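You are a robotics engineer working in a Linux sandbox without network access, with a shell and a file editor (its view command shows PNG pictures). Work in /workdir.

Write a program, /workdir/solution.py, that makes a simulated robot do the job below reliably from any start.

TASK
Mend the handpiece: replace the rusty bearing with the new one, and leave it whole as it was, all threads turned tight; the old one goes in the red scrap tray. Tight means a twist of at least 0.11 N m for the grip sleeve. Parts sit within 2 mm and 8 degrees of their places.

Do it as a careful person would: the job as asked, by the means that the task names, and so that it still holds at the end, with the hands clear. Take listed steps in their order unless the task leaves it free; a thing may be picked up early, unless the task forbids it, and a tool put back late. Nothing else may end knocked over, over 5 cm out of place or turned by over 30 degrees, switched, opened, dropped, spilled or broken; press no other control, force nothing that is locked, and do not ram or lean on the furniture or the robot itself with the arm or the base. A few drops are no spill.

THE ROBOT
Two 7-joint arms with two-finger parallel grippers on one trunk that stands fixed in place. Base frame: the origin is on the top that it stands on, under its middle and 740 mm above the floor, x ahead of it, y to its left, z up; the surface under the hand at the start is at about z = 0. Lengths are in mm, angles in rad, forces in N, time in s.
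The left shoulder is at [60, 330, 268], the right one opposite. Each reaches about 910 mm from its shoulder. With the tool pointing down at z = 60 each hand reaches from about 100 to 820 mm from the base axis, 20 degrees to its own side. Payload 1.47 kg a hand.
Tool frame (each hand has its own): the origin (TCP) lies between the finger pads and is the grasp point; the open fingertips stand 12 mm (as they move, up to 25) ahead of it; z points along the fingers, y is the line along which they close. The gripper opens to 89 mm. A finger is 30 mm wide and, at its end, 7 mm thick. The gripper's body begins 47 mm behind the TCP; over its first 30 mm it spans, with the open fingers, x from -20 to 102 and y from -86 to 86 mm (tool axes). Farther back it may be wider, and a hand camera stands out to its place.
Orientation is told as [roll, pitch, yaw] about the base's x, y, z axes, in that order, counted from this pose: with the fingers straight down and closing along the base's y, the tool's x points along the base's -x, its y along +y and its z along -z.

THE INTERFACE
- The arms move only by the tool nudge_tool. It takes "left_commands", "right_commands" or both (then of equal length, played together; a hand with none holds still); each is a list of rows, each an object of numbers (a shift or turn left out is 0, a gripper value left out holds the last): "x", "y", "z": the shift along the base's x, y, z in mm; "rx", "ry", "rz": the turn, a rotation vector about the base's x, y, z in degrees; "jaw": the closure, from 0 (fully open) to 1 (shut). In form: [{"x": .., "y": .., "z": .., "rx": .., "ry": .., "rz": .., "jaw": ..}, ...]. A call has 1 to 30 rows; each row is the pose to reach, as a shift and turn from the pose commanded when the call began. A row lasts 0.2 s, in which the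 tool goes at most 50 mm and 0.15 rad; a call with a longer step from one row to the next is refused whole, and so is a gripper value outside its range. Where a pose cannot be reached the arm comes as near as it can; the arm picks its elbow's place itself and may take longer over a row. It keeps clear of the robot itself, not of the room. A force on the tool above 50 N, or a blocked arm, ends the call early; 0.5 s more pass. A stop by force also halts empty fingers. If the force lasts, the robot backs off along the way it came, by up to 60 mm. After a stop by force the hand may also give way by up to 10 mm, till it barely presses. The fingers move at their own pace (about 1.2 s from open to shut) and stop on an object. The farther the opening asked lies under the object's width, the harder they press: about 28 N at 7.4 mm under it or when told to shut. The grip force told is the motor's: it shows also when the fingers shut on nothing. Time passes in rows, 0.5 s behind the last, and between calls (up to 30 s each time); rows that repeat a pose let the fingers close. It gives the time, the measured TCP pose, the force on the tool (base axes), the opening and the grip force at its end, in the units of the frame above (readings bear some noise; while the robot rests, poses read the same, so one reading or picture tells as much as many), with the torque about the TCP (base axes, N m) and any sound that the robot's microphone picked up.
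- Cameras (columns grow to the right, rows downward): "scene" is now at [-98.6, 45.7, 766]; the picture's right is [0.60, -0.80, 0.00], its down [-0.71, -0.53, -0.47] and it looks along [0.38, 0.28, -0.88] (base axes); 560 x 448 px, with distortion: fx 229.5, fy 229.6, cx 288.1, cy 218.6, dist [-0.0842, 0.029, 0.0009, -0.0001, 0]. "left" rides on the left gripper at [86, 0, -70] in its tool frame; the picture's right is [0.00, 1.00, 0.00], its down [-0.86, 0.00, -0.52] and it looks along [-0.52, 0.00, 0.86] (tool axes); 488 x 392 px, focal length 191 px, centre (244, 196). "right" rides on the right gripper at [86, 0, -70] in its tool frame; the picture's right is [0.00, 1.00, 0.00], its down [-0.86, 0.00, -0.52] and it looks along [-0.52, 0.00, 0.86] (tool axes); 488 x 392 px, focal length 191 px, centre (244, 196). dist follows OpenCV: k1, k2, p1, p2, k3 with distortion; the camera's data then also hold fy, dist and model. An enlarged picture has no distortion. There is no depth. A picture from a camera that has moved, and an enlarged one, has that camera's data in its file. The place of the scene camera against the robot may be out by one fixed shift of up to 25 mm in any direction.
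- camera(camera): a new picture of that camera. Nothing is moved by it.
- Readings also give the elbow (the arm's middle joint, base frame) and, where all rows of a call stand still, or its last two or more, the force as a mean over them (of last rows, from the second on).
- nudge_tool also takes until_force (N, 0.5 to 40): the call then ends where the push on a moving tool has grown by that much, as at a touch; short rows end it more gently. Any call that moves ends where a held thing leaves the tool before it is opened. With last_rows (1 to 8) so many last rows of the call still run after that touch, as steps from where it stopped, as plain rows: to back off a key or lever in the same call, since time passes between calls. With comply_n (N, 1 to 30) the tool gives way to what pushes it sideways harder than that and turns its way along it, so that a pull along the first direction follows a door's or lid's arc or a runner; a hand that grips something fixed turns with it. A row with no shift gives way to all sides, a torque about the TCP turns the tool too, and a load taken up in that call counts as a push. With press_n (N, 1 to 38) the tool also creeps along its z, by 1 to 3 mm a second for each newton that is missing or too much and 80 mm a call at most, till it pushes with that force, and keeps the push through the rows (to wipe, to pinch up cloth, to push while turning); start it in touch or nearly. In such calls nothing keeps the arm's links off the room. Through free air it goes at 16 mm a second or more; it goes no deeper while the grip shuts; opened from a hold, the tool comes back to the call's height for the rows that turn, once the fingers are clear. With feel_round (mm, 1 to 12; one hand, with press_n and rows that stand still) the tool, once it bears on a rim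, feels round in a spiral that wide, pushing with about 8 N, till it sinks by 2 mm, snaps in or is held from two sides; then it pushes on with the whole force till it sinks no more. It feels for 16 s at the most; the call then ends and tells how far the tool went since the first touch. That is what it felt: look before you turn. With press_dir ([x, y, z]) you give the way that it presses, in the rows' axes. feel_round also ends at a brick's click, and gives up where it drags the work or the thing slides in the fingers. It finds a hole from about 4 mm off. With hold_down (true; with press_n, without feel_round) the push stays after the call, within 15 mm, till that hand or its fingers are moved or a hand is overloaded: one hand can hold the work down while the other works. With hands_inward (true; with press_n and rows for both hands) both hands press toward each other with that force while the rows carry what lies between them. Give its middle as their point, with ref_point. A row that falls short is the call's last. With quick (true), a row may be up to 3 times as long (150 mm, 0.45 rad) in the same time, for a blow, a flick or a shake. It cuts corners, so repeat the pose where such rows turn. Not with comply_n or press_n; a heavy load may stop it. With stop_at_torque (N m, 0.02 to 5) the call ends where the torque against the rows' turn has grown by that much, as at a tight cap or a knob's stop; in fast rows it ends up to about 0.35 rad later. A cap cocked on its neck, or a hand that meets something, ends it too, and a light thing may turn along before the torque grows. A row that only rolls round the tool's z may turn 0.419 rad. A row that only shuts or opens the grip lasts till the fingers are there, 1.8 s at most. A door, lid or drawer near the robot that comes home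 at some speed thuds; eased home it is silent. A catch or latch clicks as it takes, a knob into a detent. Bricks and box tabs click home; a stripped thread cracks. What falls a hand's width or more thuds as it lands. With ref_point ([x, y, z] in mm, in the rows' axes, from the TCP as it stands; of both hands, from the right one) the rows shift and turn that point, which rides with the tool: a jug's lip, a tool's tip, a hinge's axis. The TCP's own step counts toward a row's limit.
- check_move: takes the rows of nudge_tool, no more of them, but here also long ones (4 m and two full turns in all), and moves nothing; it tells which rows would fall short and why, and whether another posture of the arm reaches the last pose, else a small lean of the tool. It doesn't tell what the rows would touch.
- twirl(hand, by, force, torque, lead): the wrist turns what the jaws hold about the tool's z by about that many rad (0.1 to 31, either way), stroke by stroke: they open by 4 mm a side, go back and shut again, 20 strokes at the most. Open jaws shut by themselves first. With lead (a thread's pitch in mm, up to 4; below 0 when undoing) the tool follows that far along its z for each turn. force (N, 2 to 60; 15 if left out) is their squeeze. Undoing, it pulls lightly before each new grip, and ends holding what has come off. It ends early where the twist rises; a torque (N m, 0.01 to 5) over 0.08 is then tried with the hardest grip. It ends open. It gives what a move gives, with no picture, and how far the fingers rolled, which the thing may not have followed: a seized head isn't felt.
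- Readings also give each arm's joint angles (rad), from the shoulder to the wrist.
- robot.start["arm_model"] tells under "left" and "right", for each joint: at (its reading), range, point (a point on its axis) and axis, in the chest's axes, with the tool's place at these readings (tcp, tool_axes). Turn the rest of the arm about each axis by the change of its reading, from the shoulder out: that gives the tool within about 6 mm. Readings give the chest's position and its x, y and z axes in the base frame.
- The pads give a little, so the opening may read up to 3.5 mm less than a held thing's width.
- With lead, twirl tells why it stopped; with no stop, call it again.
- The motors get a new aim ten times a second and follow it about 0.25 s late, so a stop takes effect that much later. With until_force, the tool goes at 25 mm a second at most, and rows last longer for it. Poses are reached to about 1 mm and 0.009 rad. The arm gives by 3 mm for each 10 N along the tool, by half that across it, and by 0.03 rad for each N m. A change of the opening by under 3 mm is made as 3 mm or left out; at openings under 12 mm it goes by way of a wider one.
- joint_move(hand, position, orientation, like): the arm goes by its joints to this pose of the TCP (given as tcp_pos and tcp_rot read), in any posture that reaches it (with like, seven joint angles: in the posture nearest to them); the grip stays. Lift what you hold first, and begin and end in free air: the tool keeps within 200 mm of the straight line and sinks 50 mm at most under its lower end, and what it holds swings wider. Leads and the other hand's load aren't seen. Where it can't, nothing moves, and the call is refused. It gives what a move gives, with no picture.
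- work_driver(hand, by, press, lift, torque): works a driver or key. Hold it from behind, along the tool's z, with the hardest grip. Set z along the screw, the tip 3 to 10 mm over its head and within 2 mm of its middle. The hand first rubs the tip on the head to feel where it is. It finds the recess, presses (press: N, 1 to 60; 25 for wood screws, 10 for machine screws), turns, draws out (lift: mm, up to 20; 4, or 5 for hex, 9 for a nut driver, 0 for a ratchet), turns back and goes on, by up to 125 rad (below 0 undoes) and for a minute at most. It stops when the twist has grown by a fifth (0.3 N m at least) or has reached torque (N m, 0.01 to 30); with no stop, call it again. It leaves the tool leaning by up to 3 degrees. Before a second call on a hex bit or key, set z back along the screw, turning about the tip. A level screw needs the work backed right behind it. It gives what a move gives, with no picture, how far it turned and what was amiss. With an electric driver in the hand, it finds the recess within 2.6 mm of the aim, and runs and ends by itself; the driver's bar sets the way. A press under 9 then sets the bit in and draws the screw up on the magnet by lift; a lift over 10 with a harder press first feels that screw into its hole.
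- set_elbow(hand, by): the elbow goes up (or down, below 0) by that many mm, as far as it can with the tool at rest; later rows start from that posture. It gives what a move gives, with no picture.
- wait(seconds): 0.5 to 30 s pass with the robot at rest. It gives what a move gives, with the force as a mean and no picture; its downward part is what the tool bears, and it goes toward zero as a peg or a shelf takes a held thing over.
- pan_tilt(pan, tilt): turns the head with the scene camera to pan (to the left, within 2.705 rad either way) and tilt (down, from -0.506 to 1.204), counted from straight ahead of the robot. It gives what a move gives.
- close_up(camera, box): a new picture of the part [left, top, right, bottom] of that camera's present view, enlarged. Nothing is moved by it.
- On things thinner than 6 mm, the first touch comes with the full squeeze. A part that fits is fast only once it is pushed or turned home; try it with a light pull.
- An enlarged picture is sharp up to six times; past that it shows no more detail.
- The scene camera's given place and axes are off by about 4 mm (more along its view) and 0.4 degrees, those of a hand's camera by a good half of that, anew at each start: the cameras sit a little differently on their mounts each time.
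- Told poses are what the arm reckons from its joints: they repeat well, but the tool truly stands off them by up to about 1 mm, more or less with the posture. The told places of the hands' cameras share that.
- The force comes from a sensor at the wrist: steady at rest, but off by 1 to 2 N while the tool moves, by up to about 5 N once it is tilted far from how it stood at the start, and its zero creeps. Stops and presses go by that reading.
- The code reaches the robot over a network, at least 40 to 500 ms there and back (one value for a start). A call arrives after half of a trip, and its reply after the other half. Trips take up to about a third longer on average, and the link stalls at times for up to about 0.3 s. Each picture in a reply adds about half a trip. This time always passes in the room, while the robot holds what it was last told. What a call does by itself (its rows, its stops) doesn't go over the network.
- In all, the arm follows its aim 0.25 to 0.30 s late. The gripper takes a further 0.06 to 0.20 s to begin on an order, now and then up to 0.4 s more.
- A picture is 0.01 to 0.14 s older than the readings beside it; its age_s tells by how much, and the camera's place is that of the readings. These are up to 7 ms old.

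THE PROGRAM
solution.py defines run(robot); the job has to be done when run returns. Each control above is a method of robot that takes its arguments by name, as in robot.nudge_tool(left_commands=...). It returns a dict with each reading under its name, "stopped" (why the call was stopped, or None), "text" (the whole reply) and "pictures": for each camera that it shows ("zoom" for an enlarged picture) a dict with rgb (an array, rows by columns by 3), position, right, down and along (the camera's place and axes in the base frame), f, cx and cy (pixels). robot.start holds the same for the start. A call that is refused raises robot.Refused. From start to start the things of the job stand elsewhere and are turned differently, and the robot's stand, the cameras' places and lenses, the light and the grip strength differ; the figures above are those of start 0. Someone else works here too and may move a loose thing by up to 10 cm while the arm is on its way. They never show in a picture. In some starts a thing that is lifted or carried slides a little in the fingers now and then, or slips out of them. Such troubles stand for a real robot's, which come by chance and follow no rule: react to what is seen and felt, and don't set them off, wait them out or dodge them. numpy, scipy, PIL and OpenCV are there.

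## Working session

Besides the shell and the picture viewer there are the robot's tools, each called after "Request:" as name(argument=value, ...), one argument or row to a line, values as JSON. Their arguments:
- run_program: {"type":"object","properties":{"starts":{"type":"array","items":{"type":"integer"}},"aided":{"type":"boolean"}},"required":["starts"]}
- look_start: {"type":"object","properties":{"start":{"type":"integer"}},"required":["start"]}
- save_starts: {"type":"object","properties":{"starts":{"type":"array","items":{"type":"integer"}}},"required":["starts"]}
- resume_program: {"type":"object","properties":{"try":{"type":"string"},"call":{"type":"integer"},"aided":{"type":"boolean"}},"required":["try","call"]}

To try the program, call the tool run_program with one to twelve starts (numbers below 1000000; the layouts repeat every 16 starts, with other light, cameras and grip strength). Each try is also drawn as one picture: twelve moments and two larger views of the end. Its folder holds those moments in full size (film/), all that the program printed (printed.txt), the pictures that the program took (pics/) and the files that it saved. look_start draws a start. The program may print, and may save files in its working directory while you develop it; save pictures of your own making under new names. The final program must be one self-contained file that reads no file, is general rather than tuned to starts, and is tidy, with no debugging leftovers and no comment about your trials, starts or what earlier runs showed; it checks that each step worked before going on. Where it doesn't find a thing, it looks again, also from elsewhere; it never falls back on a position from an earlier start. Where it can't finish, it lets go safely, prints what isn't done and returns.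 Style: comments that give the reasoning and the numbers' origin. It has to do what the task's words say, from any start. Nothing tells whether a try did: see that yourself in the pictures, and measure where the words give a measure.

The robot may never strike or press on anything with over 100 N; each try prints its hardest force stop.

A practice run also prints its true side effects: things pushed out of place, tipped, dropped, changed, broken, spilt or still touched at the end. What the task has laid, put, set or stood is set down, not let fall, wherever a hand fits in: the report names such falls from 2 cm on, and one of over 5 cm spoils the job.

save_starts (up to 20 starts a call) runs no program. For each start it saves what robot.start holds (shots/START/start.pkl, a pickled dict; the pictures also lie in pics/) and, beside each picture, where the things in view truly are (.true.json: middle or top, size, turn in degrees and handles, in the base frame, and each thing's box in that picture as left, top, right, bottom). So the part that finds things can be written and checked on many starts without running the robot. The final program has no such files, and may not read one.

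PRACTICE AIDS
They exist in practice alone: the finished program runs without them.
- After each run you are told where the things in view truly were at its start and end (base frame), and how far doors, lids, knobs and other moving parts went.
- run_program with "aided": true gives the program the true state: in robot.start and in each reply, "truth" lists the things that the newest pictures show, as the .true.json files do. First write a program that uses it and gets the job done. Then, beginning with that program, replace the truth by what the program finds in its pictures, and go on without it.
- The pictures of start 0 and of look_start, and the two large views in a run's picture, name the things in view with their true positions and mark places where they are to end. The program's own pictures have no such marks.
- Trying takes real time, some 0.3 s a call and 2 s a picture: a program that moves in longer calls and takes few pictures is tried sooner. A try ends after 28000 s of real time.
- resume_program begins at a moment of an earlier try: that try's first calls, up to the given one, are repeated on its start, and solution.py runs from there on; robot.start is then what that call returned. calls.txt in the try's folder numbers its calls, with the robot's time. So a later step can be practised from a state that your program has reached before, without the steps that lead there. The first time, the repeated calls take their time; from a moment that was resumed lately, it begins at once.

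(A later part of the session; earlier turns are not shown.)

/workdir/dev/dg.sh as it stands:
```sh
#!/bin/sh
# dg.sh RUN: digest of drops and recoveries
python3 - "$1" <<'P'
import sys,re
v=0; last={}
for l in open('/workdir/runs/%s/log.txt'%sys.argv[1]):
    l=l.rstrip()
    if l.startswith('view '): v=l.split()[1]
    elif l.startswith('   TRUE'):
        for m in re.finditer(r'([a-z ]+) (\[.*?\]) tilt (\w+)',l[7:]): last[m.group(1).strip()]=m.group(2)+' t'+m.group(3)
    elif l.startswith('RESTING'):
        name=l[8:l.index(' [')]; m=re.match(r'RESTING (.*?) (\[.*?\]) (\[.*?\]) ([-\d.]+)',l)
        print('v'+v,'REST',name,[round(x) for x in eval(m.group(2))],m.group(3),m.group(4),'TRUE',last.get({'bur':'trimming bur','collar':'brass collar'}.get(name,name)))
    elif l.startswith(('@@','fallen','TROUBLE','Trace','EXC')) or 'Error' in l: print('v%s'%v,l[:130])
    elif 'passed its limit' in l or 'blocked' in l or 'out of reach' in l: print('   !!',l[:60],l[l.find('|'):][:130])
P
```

Request:
run_program(
  starts=[49,51,53,56,58,60,62,63],
  aided=true,
)

```text
start 49: the program ran to its end; ended at 1223 s after 716 calls; force stops 0; side effects: none; picture: runs/045_start49/film.png
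truly, at the start (base frame, mm): new bearing middle [214.0, 292.0, 21.0], turned -110.0 degrees; trimming bur middle [265.0, 172.0, 169.0], turned -90.0 degrees; grip sleeve middle [265.0, 172.0, 118.0], turned -90.0 degrees; dust cap middle [265.0, 172.0, 156.0], turned -90.0 degrees; scrap top [187.0, 152.0, 4.0], turned -180.0 degrees; yellow lower cast middle [249.0, -57.0, 17.0], turned -90.0 degrees
truly, at the end (base frame, mm): new bearing middle [265.0, 172.0, 127.0], turned -113.0 degrees; trimming bur middle [265.0, 172.0, 169.0], turned -105.0 degrees; grip sleeve middle [265.0, 172.0, 118.0], turned -87.0 degrees; dust cap middle [265.0, 172.0, 156.0], turned -45.0 degrees; rusty bearing middle [186.0, 154.0, 7.0], turned -72.0 degrees; scrap top [187.0, 152.0, 4.0], turned -180.0 degrees; red scrap tray middle [187.0, 152.0, 10.0], turned -180.0 degrees; parts board middle [222.0, 266.0, 13.0], turned -110.0 degrees; handpiece leaflet middle [586.0, 170.0, 133.0], turned -90.0 degrees; yellow lower cast middle [249.0, -57.0, 17.0], turned -90.0 degrees
Done: the new bearing is in, the handpiece is whole and tight, the old bearing is in the tray.

start 51: the program ran to its end; ended at 1295 s after 701 calls; force stops 0; side effects: hp rusty was dropped, not set down; picture: runs/045_start51/film.png
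truly, at the start (base frame, mm): trimming bur middle [265.0, 172.0, 169.0], turned -90.0 degrees; grip sleeve middle [265.0, 172.0, 118.0], turned -90.0 degrees; dust cap middle [265.0, 172.0, 156.0], turned -90.0 degrees; scrap top [196.0, 107.0, 4.0], turned 47.0 degrees; yellow lower cast middle [249.0, -57.0, 17.0], turned -90.0 degrees
truly, at the end (base frame, mm): trimming bur middle [265.0, 172.0, 169.0], turned 120.0 degrees; grip sleeve middle [265.0, 172.0, 118.0], turned -74.0 degrees; dust cap middle [265.0, 172.0, 156.0], turned -90.0 degrees; rusty bearing middle [179.0, 105.0, 7.0], turned -65.0 degrees; scrap top [181.0, 106.0, 4.0], turned 26.0 degrees; parts board middle [310.0, 260.0, 13.0], turned -53.0 degrees; red scrap tray middle [181.0, 106.0, 10.0], turned 26.0 degrees; handpiece leaflet middle [584.0, 172.0, 133.0], turned -90.0 degrees
Done: the new bearing is in, the handpiece is whole and tight, the old bearing is in the tray.

start 53: the program ran to its end; ended at 1088 s after 577 calls; force stops 0; side effects: none; picture: runs/045_start53/film.png
truly, at the start (base frame, mm): new bearing middle [320.0, 312.0, 21.0], turned -75.0 degrees; trimming bur middle [265.0, 172.0, 169.0], turned -90.0 degrees; grip sleeve middle [265.0, 172.0, 118.0], turned -90.0 degrees; dust cap middle [265.0, 172.0, 156.0], turned -90.0 degrees; scrap top [339.0, 105.0, 4.0], turned -142.0 degrees; red scrap tray middle [339.0, 105.0, 10.0], turned -142.0 degrees; yellow lower cast middle [249.0, -57.0, 17.0], turned -90.0 degrees; upper articulator frame middle [403.0, -100.0, 10.0], turned -90.0 degrees; black mounting plate middle [250.0, -152.0, 7.0], turned -90.0 degrees; handpiece leaflet middle [618.0, 168.0, 133.0],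 turned -90.0 degrees
truly, at the end (base frame, mm): new bearing middle [265.0, 172.0, 127.0], turned -73.0 degrees; trimming bur middle [265.0, 172.0, 169.0], turned -100.0 degrees; grip sleeve middle [265.0, 172.0, 118.0], turned -85.0 degrees; dust cap middle [265.0, 172.0, 156.0], turned 39.0 degrees; scrap top [339.0, 105.0, 4.0], turned -142.0 degrees; red scrap tray middle [339.0, 105.0, 10.0], turned -142.0 degrees; parts board middle [342.0, 295.0, 13.0], turned -75.0 degrees
Done: the new bearing is in, the handpiece is whole and tight, the old bearing is in the tray.

start 56: the program ran to its end; ended at 1312 s after 666 calls; force stops 0; side effects: hp board is still touched; picture: runs/045_start56/film.png
truly, at the start (base frame, mm): new bearing middle [211.0, 295.0, 21.0], turned -84.0 degrees; trimming bur middle [265.0, 172.0, 169.0], turned -90.0 degrees; grip sleeve middle [265.0, 172.0, 118.0], turned -90.0 degrees; dust cap middle [265.0, 172.0, 156.0], turned -90.0 degrees; scrap top [302.0, 82.0, 4.0], turned -132.0 degrees
truly, at the end (base frame, mm): new bearing middle [265.0, 172.0, 127.0], turned -72.0 degrees; trimming bur middle [97.0, -137.0, 376.0], turned 88.0 degrees; grip sleeve middle [265.0, 172.0, 118.0], turned -105.0 degrees; dust cap middle [265.0, 172.0, 156.0], turned -71.0 degrees; rusty bearing middle [302.0, 82.0, 7.0], turned -97.0 degrees; scrap top [302.0, 82.0, 4.0], turned -132.0 degrees; parts board middle [110.0, -138.0, 375.0], turned 131.0 degrees; black mounting plate middle [250.0, -152.0, 7.0], turned -90.0 degrees; yellow lower cast middle [249.0, -57.0, 17.0], turned -90.0 degrees
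Stopped: no place was found for the bur. Not done: fit the bur.
While getting clear: no place was found for the bur

start 58: the program ran to its end; ended at 1226 s after 644 calls; force stops 0; side effects: hp rusty was dropped, not set down; picture: runs/045_start58/film.png
truly, at the start (base frame, mm): trimming bur middle [265.0, 222.0, 169.0], turned -90.0 degrees; grip sleeve middle [265.0, 222.0, 118.0], turned -90.0 degrees; dust cap middle [265.0, 222.0, 156.0], turned -90.0 degrees; scrap top [180.0, 204.0, 4.0], turned -161.0 degrees; parts board middle [336.0, 357.0, 13.0], turned -88.0 degrees; yellow lower cast middle [249.0, -7.0, 17.0], turned -90.0 degrees
truly, at the end (base frame, mm): trimming bur middle [265.0, 222.0, 169.0], turned -93.0 degrees; grip sleeve middle [265.0, 222.0, 118.0], turned -70.0 degrees; dust cap middle [265.0, 222.0, 156.0], turned -70.0 degrees; rusty bearing middle [144.0, 215.0, 10.0], turned 120.0 degrees; scrap top [180.0, 204.0, 4.0], turned -162.0 degrees; red scrap tray middle [180.0, 204.0, 10.0], turned -162.0 degrees; parts board middle [336.0, 357.0, 13.0], turned -88.0 degrees; handpiece leaflet middle [584.0, 222.0, 133.0], turned -90.0 degrees
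Done: the new bearing is in, the handpiece is whole and tight, the old bearing is in the tray.

start 60: the program ran to its end; ended at 1005 s after 458 calls; force stops 0; side effects: none; picture: runs/045_start60/film.png
truly, at the start (base frame, mm): trimming bur middle [265.0, 172.0, 169.0], turned -90.0 degrees; grip sleeve middle [265.0, 172.0, 118.0], turned -90.0 degrees; dust cap middle [265.0, 172.0, 156.0], turned -90.0 degrees; scrap top [265.0, 59.0, 4.0], turned -90.0 degrees
truly, at the end (base frame, mm): brass collar middle [310.0, 94.0, 6.0], turned -90.0 degrees; trimming bur middle [395.0, 223.0, 36.0], turned -101.0 degrees; grip sleeve middle [395.0, 113.0, 32.0], turned -100.0 degrees; dust cap middle [300.0, 306.0, 5.0], turned -98.0 degrees; scrap top [271.0, 55.0, 4.0], turned -90.0 degrees; red scrap tray middle [271.0, 55.0, 10.0], turned -90.0 degrees; yellow lower cast middle [249.0, -57.0, 17.0], turned -90.0 degrees; parts board middle [374.0, 221.0, 13.0], turned -86.0 degrees; handpiece leaflet middle [584.0, 172.0, 133.0], turned -90.0 degrees
Stopped: the fingers do not come down beside the collar. Not done: take off the collar; take off the rusty bearing; fit the new bearing; fit the collar; fit the grip sleeve; fit the dust cap; fit the bur.

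start 62: the program ran to its end; ended at 2545 s after 1180 calls; force stops 0; side effects: none; picture: runs/045_start62/film.png
truly, at the start (base frame, mm): new bearing middle [234.0, 321.0, 21.0], turned -109.0 degrees; trimming bur middle [265.0, 172.0, 169.0], turned -90.0 degrees; grip sleeve middle [265.0, 172.0, 118.0], turned -90.0 degrees; dust cap middle [265.0, 172.0, 156.0], turned -90.0 degrees; scrap top [199.0, 114.0, 4.0], turned -81.0 degrees; yellow lower cast middle [249.0, -57.0, 17.0], turned -90.0 degrees; red scrap tray middle [199.0, 114.0, 10.0], turned -81.0 degrees; handpiece leaflet middle [584.0, 172.0, 133.0], turned -90.0 degrees; parts board middle [241.0, 295.0, 13.0], turned -109.0 degrees
truly, at the end (base frame, mm): trimming bur middle [265.0, 172.0, 169.0], turned -134.0 degrees; grip sleeve middle [265.0, 172.0, 118.0], turned -79.0 degrees; dust cap middle [265.0, 172.0, 156.0], turned -88.0 degrees; scrap top [199.0, 114.0, 4.0], turned -81.0 degrees; red scrap tray middle [199.0, 114.0, 10.0], turned -81.0 degrees; parts board middle [241.0, 295.0, 13.0], turned -109.0 degrees; handpiece leaflet middle [584.0, 172.0, 133.0], turned -90.0 degrees
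Done: the new bearing is in, the handpiece is whole and tight, the old bearing is in the tray.

start 63: the program ran to its end; ended at 6134 s after 1743 calls; force stops 0; side effects: hp cap on the floor; picture: runs/045_start63/film.png
truly, at the start (base frame, mm): new bearing middle [191.0, 319.0, 21.0], turned -93.0 degrees; trimming bur middle [265.0, 172.0, 169.0], turned -90.0 degrees; grip sleeve middle [265.0, 172.0, 118.0], turned -90.0 degrees; dust cap middle [265.0, 172.0, 156.0], turned -90.0 degrees; scrap top [351.0, 194.0, 4.0], turned -9.0 degrees; handpiece leaflet middle [584.0, 172.0, 133.0], turned -90.0 degrees; upper articulator frame middle [403.0, -100.0, 10.0], turned -90.0 degrees; yellow lower cast middle [249.0, -57.0, 17.0], turned -90.0 degrees; red scrap tray middle [351.0, 194.0, 10.0], turned -9.0 degrees; black mounting plate middle [250.0, -152.0, 7.0], turned -90.0 degrees
truly, at the end (base frame, mm): new bearing middle [191.0, 319.0, 21.0], turned -93.0 degrees; trimming bur middle [226.0, 295.0, 36.0], turned -68.0 degrees; grip sleeve middle [265.0, 172.0, 118.0], turned -90.0 degrees; dust cap middle [272.0, 511.0, -734.0], turned 139.0 degrees; scrap top [352.0, 194.0, 4.0], turned -10.0 degrees; lower articulator frame middle [300.0, -270.0, 14.0], turned -90.0 degrees; red post middle [414.0, -386.0, 50.0], turned -90.0 degrees; cross bar middle [435.0, -270.0, 4.0], turned -90.0 degrees; upper articulator frame middle [403.0, -100.0, 10.0], turned -90.0 degrees; black mounting plate middle [250.0, -152.0, 7.0], turned -90.0 degrees; articulator leaflet middle [629.0, -270.0, 133.0], turned -90.0 degrees; pin table middle [366.0, -386.0, 15.0], turned -90.0 degrees; yellow lower cast middle [249.0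, -57.0, 17.0], turned -90.0 degrees; orange mounting plate middle [255.0, -395.0, 15.0], turned -90.0 degrees
Stopped: the dust cap was not found. Not done: take off the dust cap; take off the grip sleeve; take off the collar; take off the rusty bearing; fit the new bearing; fit the collar; fit the grip sleeve; fit the dust cap; fit the bur.
```

```bash
cd /workdir; for s in 49 51 53 56 58 60 62; do echo == $s; dev/dg.sh 045_start$s | awk '!/REST/ || $0 ~ / 0\.[4-9][0-9]* TRUE/' | cut -c1-150| head -17; done
```

```text
== 49
v0 @@ will drop ['dust cap', 'collar']
   !!   l t88 c61 [239.1, 258.9, 77.7] b85 tilt [2.0, -0.0] F [0.2 )
   !!   l t103 c75 [236.8, 260.7, 83.3] b84 tilt [2.0, -0.0] F [0. )
   !!   l t108 c80 [236.5, 258.3, 80.8] b85 tilt [2.0, -0.0] F [0. )
v35 TROUBLE the bur does not find its way in
v40 TROUBLE the bur needs another grip to reach its block
v51 @@@@ dropping dust cap [370.34, 217.86, 176.3]
v51 TROUBLE the part has left the fingers
v58 REST dust cap [371, 218, 5] [0.03, 0.0, 1.0] 0.72 TRUE [371, 218, 5] t0
v59 fallen dust cap lonely False plumb True squared True ahead 0.02
v65 REST dust cap [384, 156, 5] [0.01, 0.0, 1.0] 0.68 TRUE [385, 156, 5] t0
v73 @@@@ dropping collar [394.0, 96.15, 35.0]
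v73 TROUBLE the part has left the fingers
v80 REST collar [387, 107, 4] [0.01, 0.0, 1.0] 0.85 TRUE [388, 107, 4] t180
== 51
v0 @@ will drop ['bur', 'rusty bearing']
v13 @@@@ dropping bur [264.98, 171.4, 184.4]
v13 TROUBLE the part has left the fingers
v23 REST bur [414, 288, 2] [-0.74, -0.67, 0.03] 0.8100000023841858 TRUE [413, 287, 2] t88
v24 fallen bur lonely True plumb True squared True ahead 1.0
v43 TROUBLE the part has left the fingers
v50 REST collar [399, 231, 3] [0.01, 0.0, 1.0] 0.87 TRUE [399, 231, 4] t0
v51 fallen collar lonely False plumb True squared True ahead -0.0
v57 REST collar [425, 232, 3] [0.01, 0.0, 1.0] 0.79 TRUE [425, 232, 4] t0
v63 @@@@ dropping rusty bearing [195.35, 108.08, 91.18]
v63 TROUBLE the part has left the fingers
v70 REST rusty bearing [195, 150, 11] [0.74, -0.67, 0.01] 0.43 TRUE [195, 106, 7] t0
v71 TROUBLE the fingers closed to 2.7 mm on the rusty bearing
v107 REST rusty bearing [179, 105, 6] [-0.0, -0.02, 1.0] 0.77 TRUE [179, 105, 7] t0
== 53
v0 @@ will drop ['collar', 'rusty bearing']
v31 @@@@ dropping collar [350.71, 157.21, 176.0]
v31 TROUBLE the part has left the fingers
v38 REST collar [289, 258, 3] [0.03, 0.0, 1.0] 0.8 TRUE [290, 258, 4] t0
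v39 fallen collar lonely False plumb True squared True ahead 0.02
v45 REST collar [436, 156, 3] [0.01, -0.0, 1.0] 0.78 TRUE [436, 155, 4] t0
== 56
v0 @@ will drop ['bur', 'dust cap']
v21 @@@@ dropping dust cap [330.31, 163.04, 176.3]
v21 TROUBLE the part has left the fingers
v28 REST dust cap [333, 163, 4] [-0.0, 0.01, 1.0] 0.52 TRUE [332, 163, 5] t0
v74 @@@@ dropping bur [265.74, 200.11, 176.1]
v74 TROUBLE the part has left the fingers
v83 REST bur [234, 264, 12] [-0.42, 0.91, 0.02] 0.7400000095367432 TRUE [234, 264, 12] t88
   !!   l t1028 c480 [222.0, 282.9, 48.8] b-31 tilt [-101.0, 59.0] )
   !!   l t1040 c487 [220.2, 284.5, 54.7] b-31 tilt [-109.0, 58.0] )
v84 TROUBLE the fingers do not come down beside the bur
v100 REST bur [234, 264, 11] [-0.42, 0.9, 0.03] 0.6600000262260437 TRUE [234, 264, 12] t88
v101 TROUBLE there is no room for the hand at [226. 283.  73.]
v117 REST bur [235, 264, 12] [-0.45, 0.89, 0.02] 0.6800000071525574 TRUE [234, 264, 12] t88
v118 TROUBLE the hand met something on its way down to [225. 283.  73.]
v134 REST bur [235, 264, 12] [-0.45, 0.89, 0.01] 0.6399999856948853 TRUE [234, 264, 12] t88
v135 fallen bur lonely False plumb False squared True ahead -0.82
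v140 TROUBLE no place was found for the bur
== 58
v0 @@ will drop ['dust cap', 'rusty bearing']
v20 @@@@ dropping dust cap [377.4, 241.92, 175.6]
v20 TROUBLE the part has left the fingers
v27 REST dust cap [447, 232, 6] [0.81, 0.58, 0.0] 0.53 TRUE [447, 232, 6] t90
v28 fallen dust cap lonely False plumb True squared True ahead -0.98
v40 REST dust cap [394, 182, 6] [0.75, 0.67, 0.01] 0.58 TRUE [394, 183, 6] t90
v41 fallen dust cap lonely False plumb True squared True ahead 1.0
v47 REST dust cap [387, 190, 5] [0.0, -0.0, 1.0] 0.64 TRUE [387, 191, 5] t0
v61 @@@@ dropping rusty bearing [180.17, 203.33, 136.78]
v61 TROUBLE the part has left the fingers
v73 REST rusty bearing [144, 215, 9] [-0.86, -0.52, 0.03] 0.65 TRUE [143, 215, 10] t90
v74 TROUBLE the fingers do not come down beside the rusty bearing
v82 REST rusty bearing [143, 215, 9] [-0.87, -0.5, 0.02] 0.71 TRUE [144, 215, 10] t90
== 60
v0 @@ will drop ['collar', 'rusty bearing']
v29 @@@@ dropping collar [264.73, 172.13, 176.9]
v29 TROUBLE the part has left the fingers
v38 REST collar [306, 94, 5] [-1.0, -0.04, -0.0] 0.65 TRUE [306, 94, 6] t90
v39 TROUBLE the fingers do not come down beside the collar
v60 REST collar [305, 94, 5] [1.0, 0.05, -0.01] 0.62 TRUE [306, 94, 6] t90
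v61 TROUBLE the fingers do not come down beside the collar
v78 REST collar [306, 94, 5] [1.0, 0.03, -0.01] 0.64 TRUE [306, 94, 6] t90
v79 TROUBLE the fingers do not come down beside the collar
v101 REST collar [308, 94, 5] [-1.0, -0.03, 0.02] 0.58 TRUE [308, 94, 6] t90
v102 TROUBLE the fingers do not come down beside the collar
v109 REST collar [309, 94, 5] [1.0, 0.01, -0.01] 0.68 TRUE [309, 94, 6] t90
v110 TROUBLE the fingers do not come down beside the collar
== 62
v0 @@ will drop ['collar', 'bur']
v16 @@@@ dropping bur [260.84, 287.81, 45.1]
v16 TROUBLE the part has left the fingers
v33 @@@@ dropping collar [342.7, 266.74, 176.5]
v33 TROUBLE the part has left the fingers
v170 TROUBLE the collar was not found
v305 REST collar [292, -75, 6] [-0.98, 0.19, 0.01] 0.85 TRUE [293, -75, 6] t90
v306 fallen collar lonely False plumb True squared True ahead -1.0
v312 REST collar [407, 271, 4] [0.0, -0.0, 1.0] 0.87 TRUE [407, 271, 4] t180
```

```bash
cd /workdir; awk '/==== step install bur/{c++} c>=1' runs/045_start56/log.txt | head -75 | cut -c1-175
```

```text
==== step install bur 5
stance [249.84, 276.66, 64.0] -0.46 0.0 -0.92 30.0 30
  l t945 c427 [264.9, 171.8, 238.3] b-38 tilt [6.0, 0.0] F [-0.1, 0.3, 0.5] q137 [2.7, -2.4, -0.7] w 26.9 
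  l t947 c428 [249.3, 276.7, 237.8] b-42 tilt [-3.0, -0.0] F [-0.4, 0.1, 0.2] q137 [2.6, -2.6, -1.1] w 26.9 
  l t948 c429 [249.5, 276.4, 237.4] b-42 tilt [-4.0, 1.0] F [-0.2, 0.4, 0.6] q137 [2.6, -2.6, -1.1] w 26.9 
view 71
board again [229.84, 274.66, 0.0] 0.91
view 72
board fits [0.16, 0.23, 0.76, 0.25]
  l t951 c432 [249.5, 276.4, 237.4] b-42 tilt [-2.0, -1.0] F [-0.2, 0.2, 0.7] q137 [2.6, -2.6, -1.1] w 18.7 
  l t952 c433 [250.4, 276.5, 237.3] b-42 tilt [-4.0, 1.0] F [-0.2, 0.2, 0.6] q137 [2.6, -2.6, -1.1] w 18.7 
  l t954 c434 [249.7, 277.1, 109.7] b-42 tilt [-5.0, 2.0] F [0.0, 0.4, 0.3] q137 [2.7, -2.3, -1.1] w 18.7 
  l t956 c435 [250.0, 276.7, 102.2] b-42 tilt [-4.0, 1.0] F [0.0, 0.2, 0.5] q137 [2.7, -2.2, -1.1] w 18.7 
view 73
standing bur [249.04, 277.19, 10.0] [-0.86, 0.32, 0.0] 0.72
view 74
block [-0.71, -0.01, 0.0] 0.49
  l t958 c438 [248.9, 276.8, 102.0] b-42 tilt [-2.0, -1.0] F [0.0, 0.5, 0.3] q137 [2.7, -2.2, -1.1] w 18.7 
  l t962 c439 [249.5, 276.6, 64.2] b-42 tilt [-4.0, 1.0] F [0.1, 0.6, 0.5] q137 [2.4, -1.8, -1.4] w 18.7 
  l t963 c440 [249.5, 276.6, 64.2] b-42 tilt [-4.0, 1.0] F [0.1, 0.5, 0.5] q137 [2.4, -1.8, -1.4] w 5.1 
   TRUE trimming bur [248, 278, 62] tilt 0; parts board [228, 275, 13] tilt 0
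  l t966 c441 [249.2, 276.8, 89.9] b-42 tilt [-3.0, -0.0] F [-0.1, 0.3, 0.5] q137 [2.4, -2.0, -1.4] w 5.1 
stance [265.45, 172.08, 120.0] 0.0 0.0 -0.0 30.0 30
   TRUE trimming bur [248, 278, 203] tilt 0
  l t967 c442 [249.3, 277.2, 230.9] b-42 tilt [-4.0, 1.0] F [-0.2, 0.8, 0.4] q137 [2.3, -2.5, -1.3] w 5.1 
   TRUE trimming bur [265, 201, 202] tilt 0
  l t969 c443 [266.1, 200.1, 230.3] b-39 tilt [-4.0, -2.0] F [-0.2, 0.4, 0.8] q137 [2.3, -2.3, -1.1] w 5.1 
@@@@ dropping bur [265.74, 200.11, 176.1]
   TRUE trimming bur [234, 264, 12] tilt 88
  l t971 c444 [265.2, 171.9, 229.8] b-38 tilt [1.0, 4.0] F [0.0, 0.5, 0.4] q137 [2.4, -2.3, -1.0] w 12.9 heard: thud, thud
  l t972 c445 [265.2, 172.0, 229.7] b-38 tilt [1.0, 4.0] F [0.0, 0.5, 0.5] q137 [2.4, -2.3, -1.0] w 0.0 
TROUBLE the part has left the fingers
  l t973 c446 [265.2, 172.0, 229.7] b-38 tilt [1.0, 4.0] F [0.0, 0.6, 0.3] q137 [2.4, -2.3, -1.0] w 0.0 
view 75
  l t974 c448 [265.6, 171.8, 238.7] b-38 tilt [1.0, 4.0] F [0.0, 0.4, 0.6] q137 [2.4, -2.3, -1.0] w 0.0 
==== step install bur 4
  l t976 c449 [265.5, 171.9, 238.6] b-38 tilt [1.0, 4.0] F [0.0, 0.3, 0.6] q137 [2.4, -2.3, -1.0] w 0.0 
view 76
stance [265.45, 172.08, 120.0] 0.0 0.0 -0.0 30.0 30
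  l t977 c451 [265.5, 172.0, 238.6] b-38 tilt [3.0, -5.0] F [0.1, 0.5, 0.4] q137 [2.4, -2.3, -1.0] w 0.0 
  l t978 c452 [265.5, 172.0, 238.5] b-38 tilt [3.0, -5.0] F [0.1, 0.4, 0.4] q137 [2.4, -2.3, -1.0] w 18.7 
  l t979 c453 [265.5, 172.3, 221.6] b-38 tilt [1.0, -3.0] F [0.0, 0.3, 0.4] q137 [2.4, -2.3, -1.0] w 18.7 
view 77
axis [0.28, 0.0, 0.0] 0.8
view 78
height bur [-0.18, -0.23, 154.35] 0.07
  l t982 c456 [265.5, 172.2, 238.4] b-38 tilt [3.0, -5.0] F [-0.1, 0.4, 0.4] q137 [2.4, -2.3, -1.0] w 18.7 
  l t985 c457 [265.5, 172.3, 237.9] b-129 tilt [-2.0, -2.0] F [-0.1, 0.5, 0.5] q137 [2.7, -2.4, -2.3] w 18.7 
  l t986 c458 [265.5, 172.2, 238.0] b-129 tilt [-2.0, -2.0] F [0.0, 0.4, 0.4] q137 [2.7, -2.4, -2.3] w 18.7 
view 79
view 80
speck [225.2, 286.0, 0.0] [234.17, 262.21, 12.4] 0.6499999761581421
  l t990 c461 [234.1, 262.3, 237.7] b-107 tilt [2.0, -3.0] F [-0.3, 0.4, 0.5] q137 [2.6, -2.6, -2.2] w 18.7 
  l t992 c462 [234.5, 262.7, 110.4] b-107 tilt [-1.0, 3.0] F [0.0, 0.5, 0.5] q137 [2.7, -2.2, -2.2] w 18.7 
view 81
  l t994 c464 [234.4, 262.4, 237.8] b-107 tilt [1.0, 2.0] F [-0.1, 0.6, 0.2] q137 [2.5, -2.6, -2.2] w 18.7 
  l t997 c465 [234.6, 262.4, 237.8] b-21 tilt [0.0, 0.0] F [-0.1, 0.2, 0.6] q137 [2.3, -2.5, -1.0] w 18.7 
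  l t999 c466 [234.1, 262.7, 110.0] b-21 tilt [0.0, 0.0] F [-0.2, 0.4, 0.3] q137 [2.5, -2.1, -0.9] w 18.7 
view 82
  l t1001 c468 [234.2, 262.5, 238.2] b-21 tilt [2.0, -1.0] F [0.0, 0.3, 0.4] q137 [2.3, -2.5, -1.0] w 18.7 
  l t1004 c469 [234.4, 262.4, 237.4] b65 tilt [1.0, -3.0] F [-0.4, 0.5, 0.4] q137 [2.3, -2.5, 0.5] w 18.7 
  l t1006 c470 [234.3, 262.3, 110.0] b65 tilt [1.0, -3.0] F [-0.1, 0.2, 0.7] q137 [2.5, -2.1, 0.6] w 18.7 
view 83
RESTING bur [234.43, 263.94, 11.66] [-0.42, 0.91, 0.02] 0.7400000095367432 [0.5099999904632568, 0.5, 0.23000000417232513, 0.25999999046325684, 0.2800000011920929, 0.6999999880
  l t1012 c472 [234.0, 262.7, 238.2] b65 tilt [3.0, -4.0] F [0.2, 0.7, 0.3] q137 [2.2, -2.5, 0.5] w 18.7 
  l t1013 c473 [234.1, 262.7, 237.8] b65 tilt [1.0, -3.0] F [0.1, 0.7, 0.2] q137 [2.3, -2.5, 0.5] w 18.7 
view 84
stance [226.82, 280.25, 35.0] -0.26 0.12 -8.33 -42.85 -4.91
  l t1017 c475 [222.7, 282.9, 237.8] b-31 tilt [-102.0, 67.0] F [0.0, 0.5, 0.5] q137 [2.6, -2.6, -0.9] w 18.7 
  l t1018 c476 [222.7, 282.9, 237.7] b-31 tilt [-104.0, 67.0] F [-0.1, 0.5, 0.4] q137 [2.6, -2.6, -0.9] w 28.9 
  l t1020 c477 [222.7, 282.9, 237.7] b-31 tilt [-104.0, 67.0] F [-0.1, 0.6, 0.4] q137 [2.6, -2.6, -0.9] w 28.9 
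  l t1021 c478 [222.0, 282.8, 109.9] b-31 tilt [-105.0, 69.0] F [-0.1, 0.6, 0.4] q137 [2.7, -2.3, -0.9] w 28.9 
  l t1024 c479 [221.6, 283.5, 71.9] b-31 tilt [-101.0, 59.0] F [-0.3, 0.7, 0.5] q137 [2.5, -1.9, -1.1] w 28.9 
  l t1028 c480 [222.0, 282.9, 48.8] b-31 tilt [-101.0, 59.0] F [-0.3, 0.8, 0.5] q137 [2.5, -1.6, -1.2] w 28.9 left hand out of reach, approached as far as the arm can: row 10 
  l t1030 c481 [221.7, 283.3, 237.7] b-31 tilt [-99.0, 58.0] F [-0.2, 0.9, 0.1] q137 [2.3, -2.5, -1.2] w 28.9 
```

```bash
cd /workdir && wc -l src/*.py && cat src/a_head.py src/e_arm.py
```

```text
   50 src/a_head.py
   86 src/b_shapes.py
  209 src/c_vision.py
   95 src/d_plan.py
  185 src/e_arm.py
  432 src/f_job.py
  587 src/g_steps.py
    2 src/z_run.py
 1646 total
"""Replace the rusty bearing of a dental handpiece and put the handpiece together again.

Lengths are in mm, forces in N, angles in rad. Heights count from the bench top.
"""
import itertools
import math

import cv2
import numpy as np
from scipy.optimize import least_squares
from scipy.spatial.transform import Rotation

UP = np.array([0.0, 0.0, 1.0])
FINGERTIP = 25.0    # the fingertips stand this far ahead of the TCP at openings up to 26 mm


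class Trouble(Exception):
    """A step could not be done."""


def turn(vector):
    """The rotation matrix of a rotation vector."""
    return Rotation.from_rotvec(vector).as_matrix()


def turn_vector(matrix):
    return Rotation.from_matrix(matrix).as_rotvec()


def wrap(angle):
    return (angle + math.pi) % (2 * math.pi) - math.pi


def unit(vectors):
    return vectors / np.linalg.norm(vectors, axis=-1, keepdims=True)


def at(place, height):
    return np.array([place[0], place[1], height], float)


def toward(bearing):
    return np.array([math.cos(bearing), math.sin(bearing), 0.0])


def apart(a, b):
    """The distance between two places, seen from above."""
    return math.hypot(a[0] - b[0], a[1] - b[1])


# ------------------------------------------------------------------------------------------------
# Moving: one arm, with its hand and its camera.
# ------------------------------------------------------------------------------------------------

TOOL_DOWN = np.diag([-1.0, 1.0, -1.0])    # the tool's axes at roll, pitch and yaw 0
FULL_OPENING = 88.7
TCP = np.zeros(3)


def facing(bearing, lean=0.0):
    """The tool's axes with the camera's side toward a bearing, and the wrist leaning over to that side.

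    Such a lean keeps the pads vertical, so they can still take an upright part.
    """
    return turn((bearing - math.pi) * UP) @ TOOL_DOWN @ turn([0, -lean, 0])


def bearing_of(tool):
    return math.atan2(tool[0, 1], -tool[1, 1])


def lean_of(tool):
    return math.atan2(-tool[2, 0], -tool[2, 2])


class Arm:
    def __init__(self, robot, side):
        self.robot, self.side = robot, side
        self.sign = 1 if side == 'left' else -1
        self.shoulder = np.array(robot.start['arm_model'][side]['point'][0]) + robot.start['chest position']
        self.mount = np.zeros(6)    # the camera's mounting error: shift and turn in the tool's axes
        self.holding = 0.0          # the width of what the fingers hold
        self.spare = 5.0            # how far to keep from the limits of reach; it grows when one is met
        self.read(robot.start)
        self.forget_aim()
        picture = robot.start['pictures'][side]
        self.frame, self.focal = np.array(np.shape(picture['rgb'])[1::-1], float), picture['f']
        self.lens = (picture['position'] - self.tcp) @ self.tool
        self.lens_axes = self.tool.T @ np.array([picture['right'], picture['down'], picture['along']]).T

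    def call(self, control, **arguments):
        try:
            return getattr(self.robot, control)(**arguments)
        except self.robot.Refused as refusal:
            raise Trouble('%s was refused: %s' % (control, refusal)) from None

    def read(self, reply):
        self.reply = reply
        self.tcp = np.array(reply[self.side + '_tcp_pos'], float)
        self.tool = Rotation.from_euler('xyz', reply[self.side + '_tcp_rot']).as_matrix() @ TOOL_DOWN
        self.force = np.array(reply[self.side + '_force'], float)
        self.opening = reply[self.side + '_opening']
        self.joints = reply[self.side + '_joint angles']
        self.twist = reply[self.side + '_wrist_torque'][2]
        self.still = False
        return reply

    def heard(self, sound):
        return sound in str(self.reply.get('heard'))

    def emptied(self):
        return self.opening < self.holding - 2.5

    def forget_aim(self):
        """Rows count from the commanded pose, which is not told; start again from the reading."""
        self.aim, self.aim_tool, self.trust = self.tcp.copy(), self.tool.copy(), 1

    def do(self, control, **arguments):
        """Call one of the robot's own routines for this hand."""
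        reply = self.read(self.call(control, hand=self.side, **arguments))
        self.forget_aim()
        return reply

    def play(self, poses, opening=None, loaded=False, **options):
        """Go through poses [(place, axes), ...], one a row. Returns whether the last was reached."""
        rows = []
        for place, tool in poses:
            numbers = np.r_[place - self.aim, np.degrees(turn_vector(tool @ self.aim_tool.T))]
            rows.append(dict(zip(('x', 'y', 'z', 'rx', 'ry', 'rz'), numbers.tolist())))
            if opening is not None:
                rows[-1]['jaw'] = min(max(1 - opening / FULL_OPENING, 0.0), 1.0)
        reply = self.read(self.call('nudge_tool', **{self.side + '_commands': rows}, **options))
        if self.emptied():
            self.forget_aim()
            raise Trouble('the part has left the fingers')
        short = 'out of reach' in reply['text']
        if short or reply['stopped']:
            self.spare = min(self.spare + 12 * short, 41)
            self.forget_aim()
            return False
        self.aim, self.aim_tool = np.array(poses[-1][0], float), poses[-1][1]
        self.still = len(rows) > 1 and rows[-1] == rows[-2]
        if not loaded:
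            # The joints land up to 0.4 mm off their aim, differently each time: average that out.
            # More than that in free air means that the aim was lost track of.
            self.trust = min(self.trust + 1, 5) if np.linalg.norm(self.tcp - self.aim) < 0.9 else 1
            self.aim += (self.tcp - self.aim) / self.trust
            self.aim_tool = turn(turn_vector(self.tool @ self.aim_tool.T) / self.trust) @ self.aim_tool
        return True

    def move(self, place, tool=None, point=TCP, step=30.0, rest=0, **options):
        """Take a point of the tool straight to a place, `step` mm a row, and stay for `rest` rows.

        Returns whether it got there.
        """
        tool = self.aim_tool if tool is None else tool
        while True:
            start = self.aim + self.aim_tool @ point
            shift, twist = place - start, turn_vector(tool @ self.aim_tool.T)
            count = math.ceil(max(np.linalg.norm(shift) / step, np.linalg.norm(twist) / 0.14, 1))
            shares = np.arange(1, min(count, 30 - rest) + 1) / count
            tools = [turn(share * twist) @ self.aim_tool for share in shares]
            poses = [(start + share * shift - axes @ point, axes) for share, axes in zip(shares, tools)]
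            reached = self.play(poses + poses[-1:] * rest, **options)
            if not reached or len(poses) == count:
                return reached

    def settle(self, place, tool=None, point=TCP):
        """Go to a pose in free air, again if need be, till the reading agrees with it."""
        tool = self.aim_tool if tool is None else tool
        for _ in range(4):
            if not self.move(place, tool, point, rest=1):
                raise Trouble('the hand was stopped on its way to %s' % np.round(place))
            if np.linalg.norm(self.tcp + self.tool @ point - place) < 0.45:
                break

    def polar(self, place):
        """The azimuth and the distance of a place from the shoulder."""
        return math.atan2(place[1] - self.shoulder[1], place[0] - self.shoulder[0]), apart(place, self.shoulder)

    def within_reach(self, place):
        """The place nearest to the one given that the upright hand reaches at travelling height."""
        azimuth, distance = self.polar(place)
        return at(self.shoulder + np.clip(distance, 170, 620) * toward(azimuth), 0)

    def strain(self, place, tool):
        """How far the wrist, 320 mm behind the TCP, would stand outside the ring that it can reach."""
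        distance = self.polar(place - 320 * tool[:, 2])[1]
        nearest = np.interp(place[2], [30, 70, 140], [200, 170, 148])    # these limits are check_move's
        return max(max(nearest - distance, distance - 685) + self.spare, 0)

    def swing(self, place, tool, **options):
        """Go to a pose on an arc about the shoulder. So the hand never nears the arm's own base,
        and the wrist never rolls through its end stop, where the camera faces the shoulder."""
        def state(point, axes):
            azimuth, distance = self.polar(point)
            return np.array([azimuth, distance, point[2], wrap(bearing_of(axes) - azimuth), lean_of(axes)])

        start, end = state(self.aim, self.aim_tool), state(place, tool)
        start[3] = self.sign * self.joints[6] + wrap(start[3] - self.sign * self.joints[6])
        change = end - start
        length = np.linalg.norm([change[0] * max(start[1], end[1]), change[1], change[2]])
        count = math.ceil(max(length / 35, math.hypot(change[0] + change[3], change[4]) / 0.125, 1))
        poses = []
        for share in np.arange(1, count + 1) / count:
            azimuth, distance, height, roll, lean = start + share * change
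            poses.append((at(self.shoulder + distance * toward(azimuth), height), facing(azimuth + roll, lean)))
        if not all(self.play(poses[k:k + 30], **options) for k in range(0, count, 30)):
            raise Trouble('the hand was stopped on its way to %s' % np.round(place))

    def jump(self, place, bearing, lean=0.0):
        """Go by the joints to a pose high up, into the plain posture with the elbow on top."""
        azimuth = self.polar(place)[0]
        self.do('joint_move', position=[float(v) for v in place],
                orientation=Rotation.from_matrix(facing(bearing, lean) @ TOOL_DOWN).as_euler('xyz').tolist(),
                like=[-self.sign * azimuth, 0, 0, 1.5, 0, 1.6, self.sign * wrap(bearing - azimuth)])

    def fingers(self, opening):
        self.play([(self.aim, self.aim_tool)], opening, loaded=True)
        self.still = True

    def look(self, point=None, radius=None):
        """A picture of what lies within a radius of a point, or of all that the camera sees."""
        if not self.still:
            self.move(self.aim, rest=1, loaded=True)    # the arm takes a moment to come to rest
        low, high = np.zeros(2), self.frame
        if point is not None:
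            x, y, depth = ((point - self.tcp) @ self.tool - self.lens - self.mount[:3]) @ self.lens_axes
            scale = self.focal / max(depth, 20)
            half = self.frame * np.clip(scale * radius / self.frame[1], 1 / 12, 1 / 2)    # sharp up to 6 times
            low = np.clip(self.frame / 2 + scale * np.array([x, y]) - half, 0, self.frame - 2 * half)
            high = np.minimum(low + 2 * half, self.frame)
        return View(self.call('close_up', camera=self.side, box=np.r_[low, high].tolist())['pictures']['zoom'], self)
```

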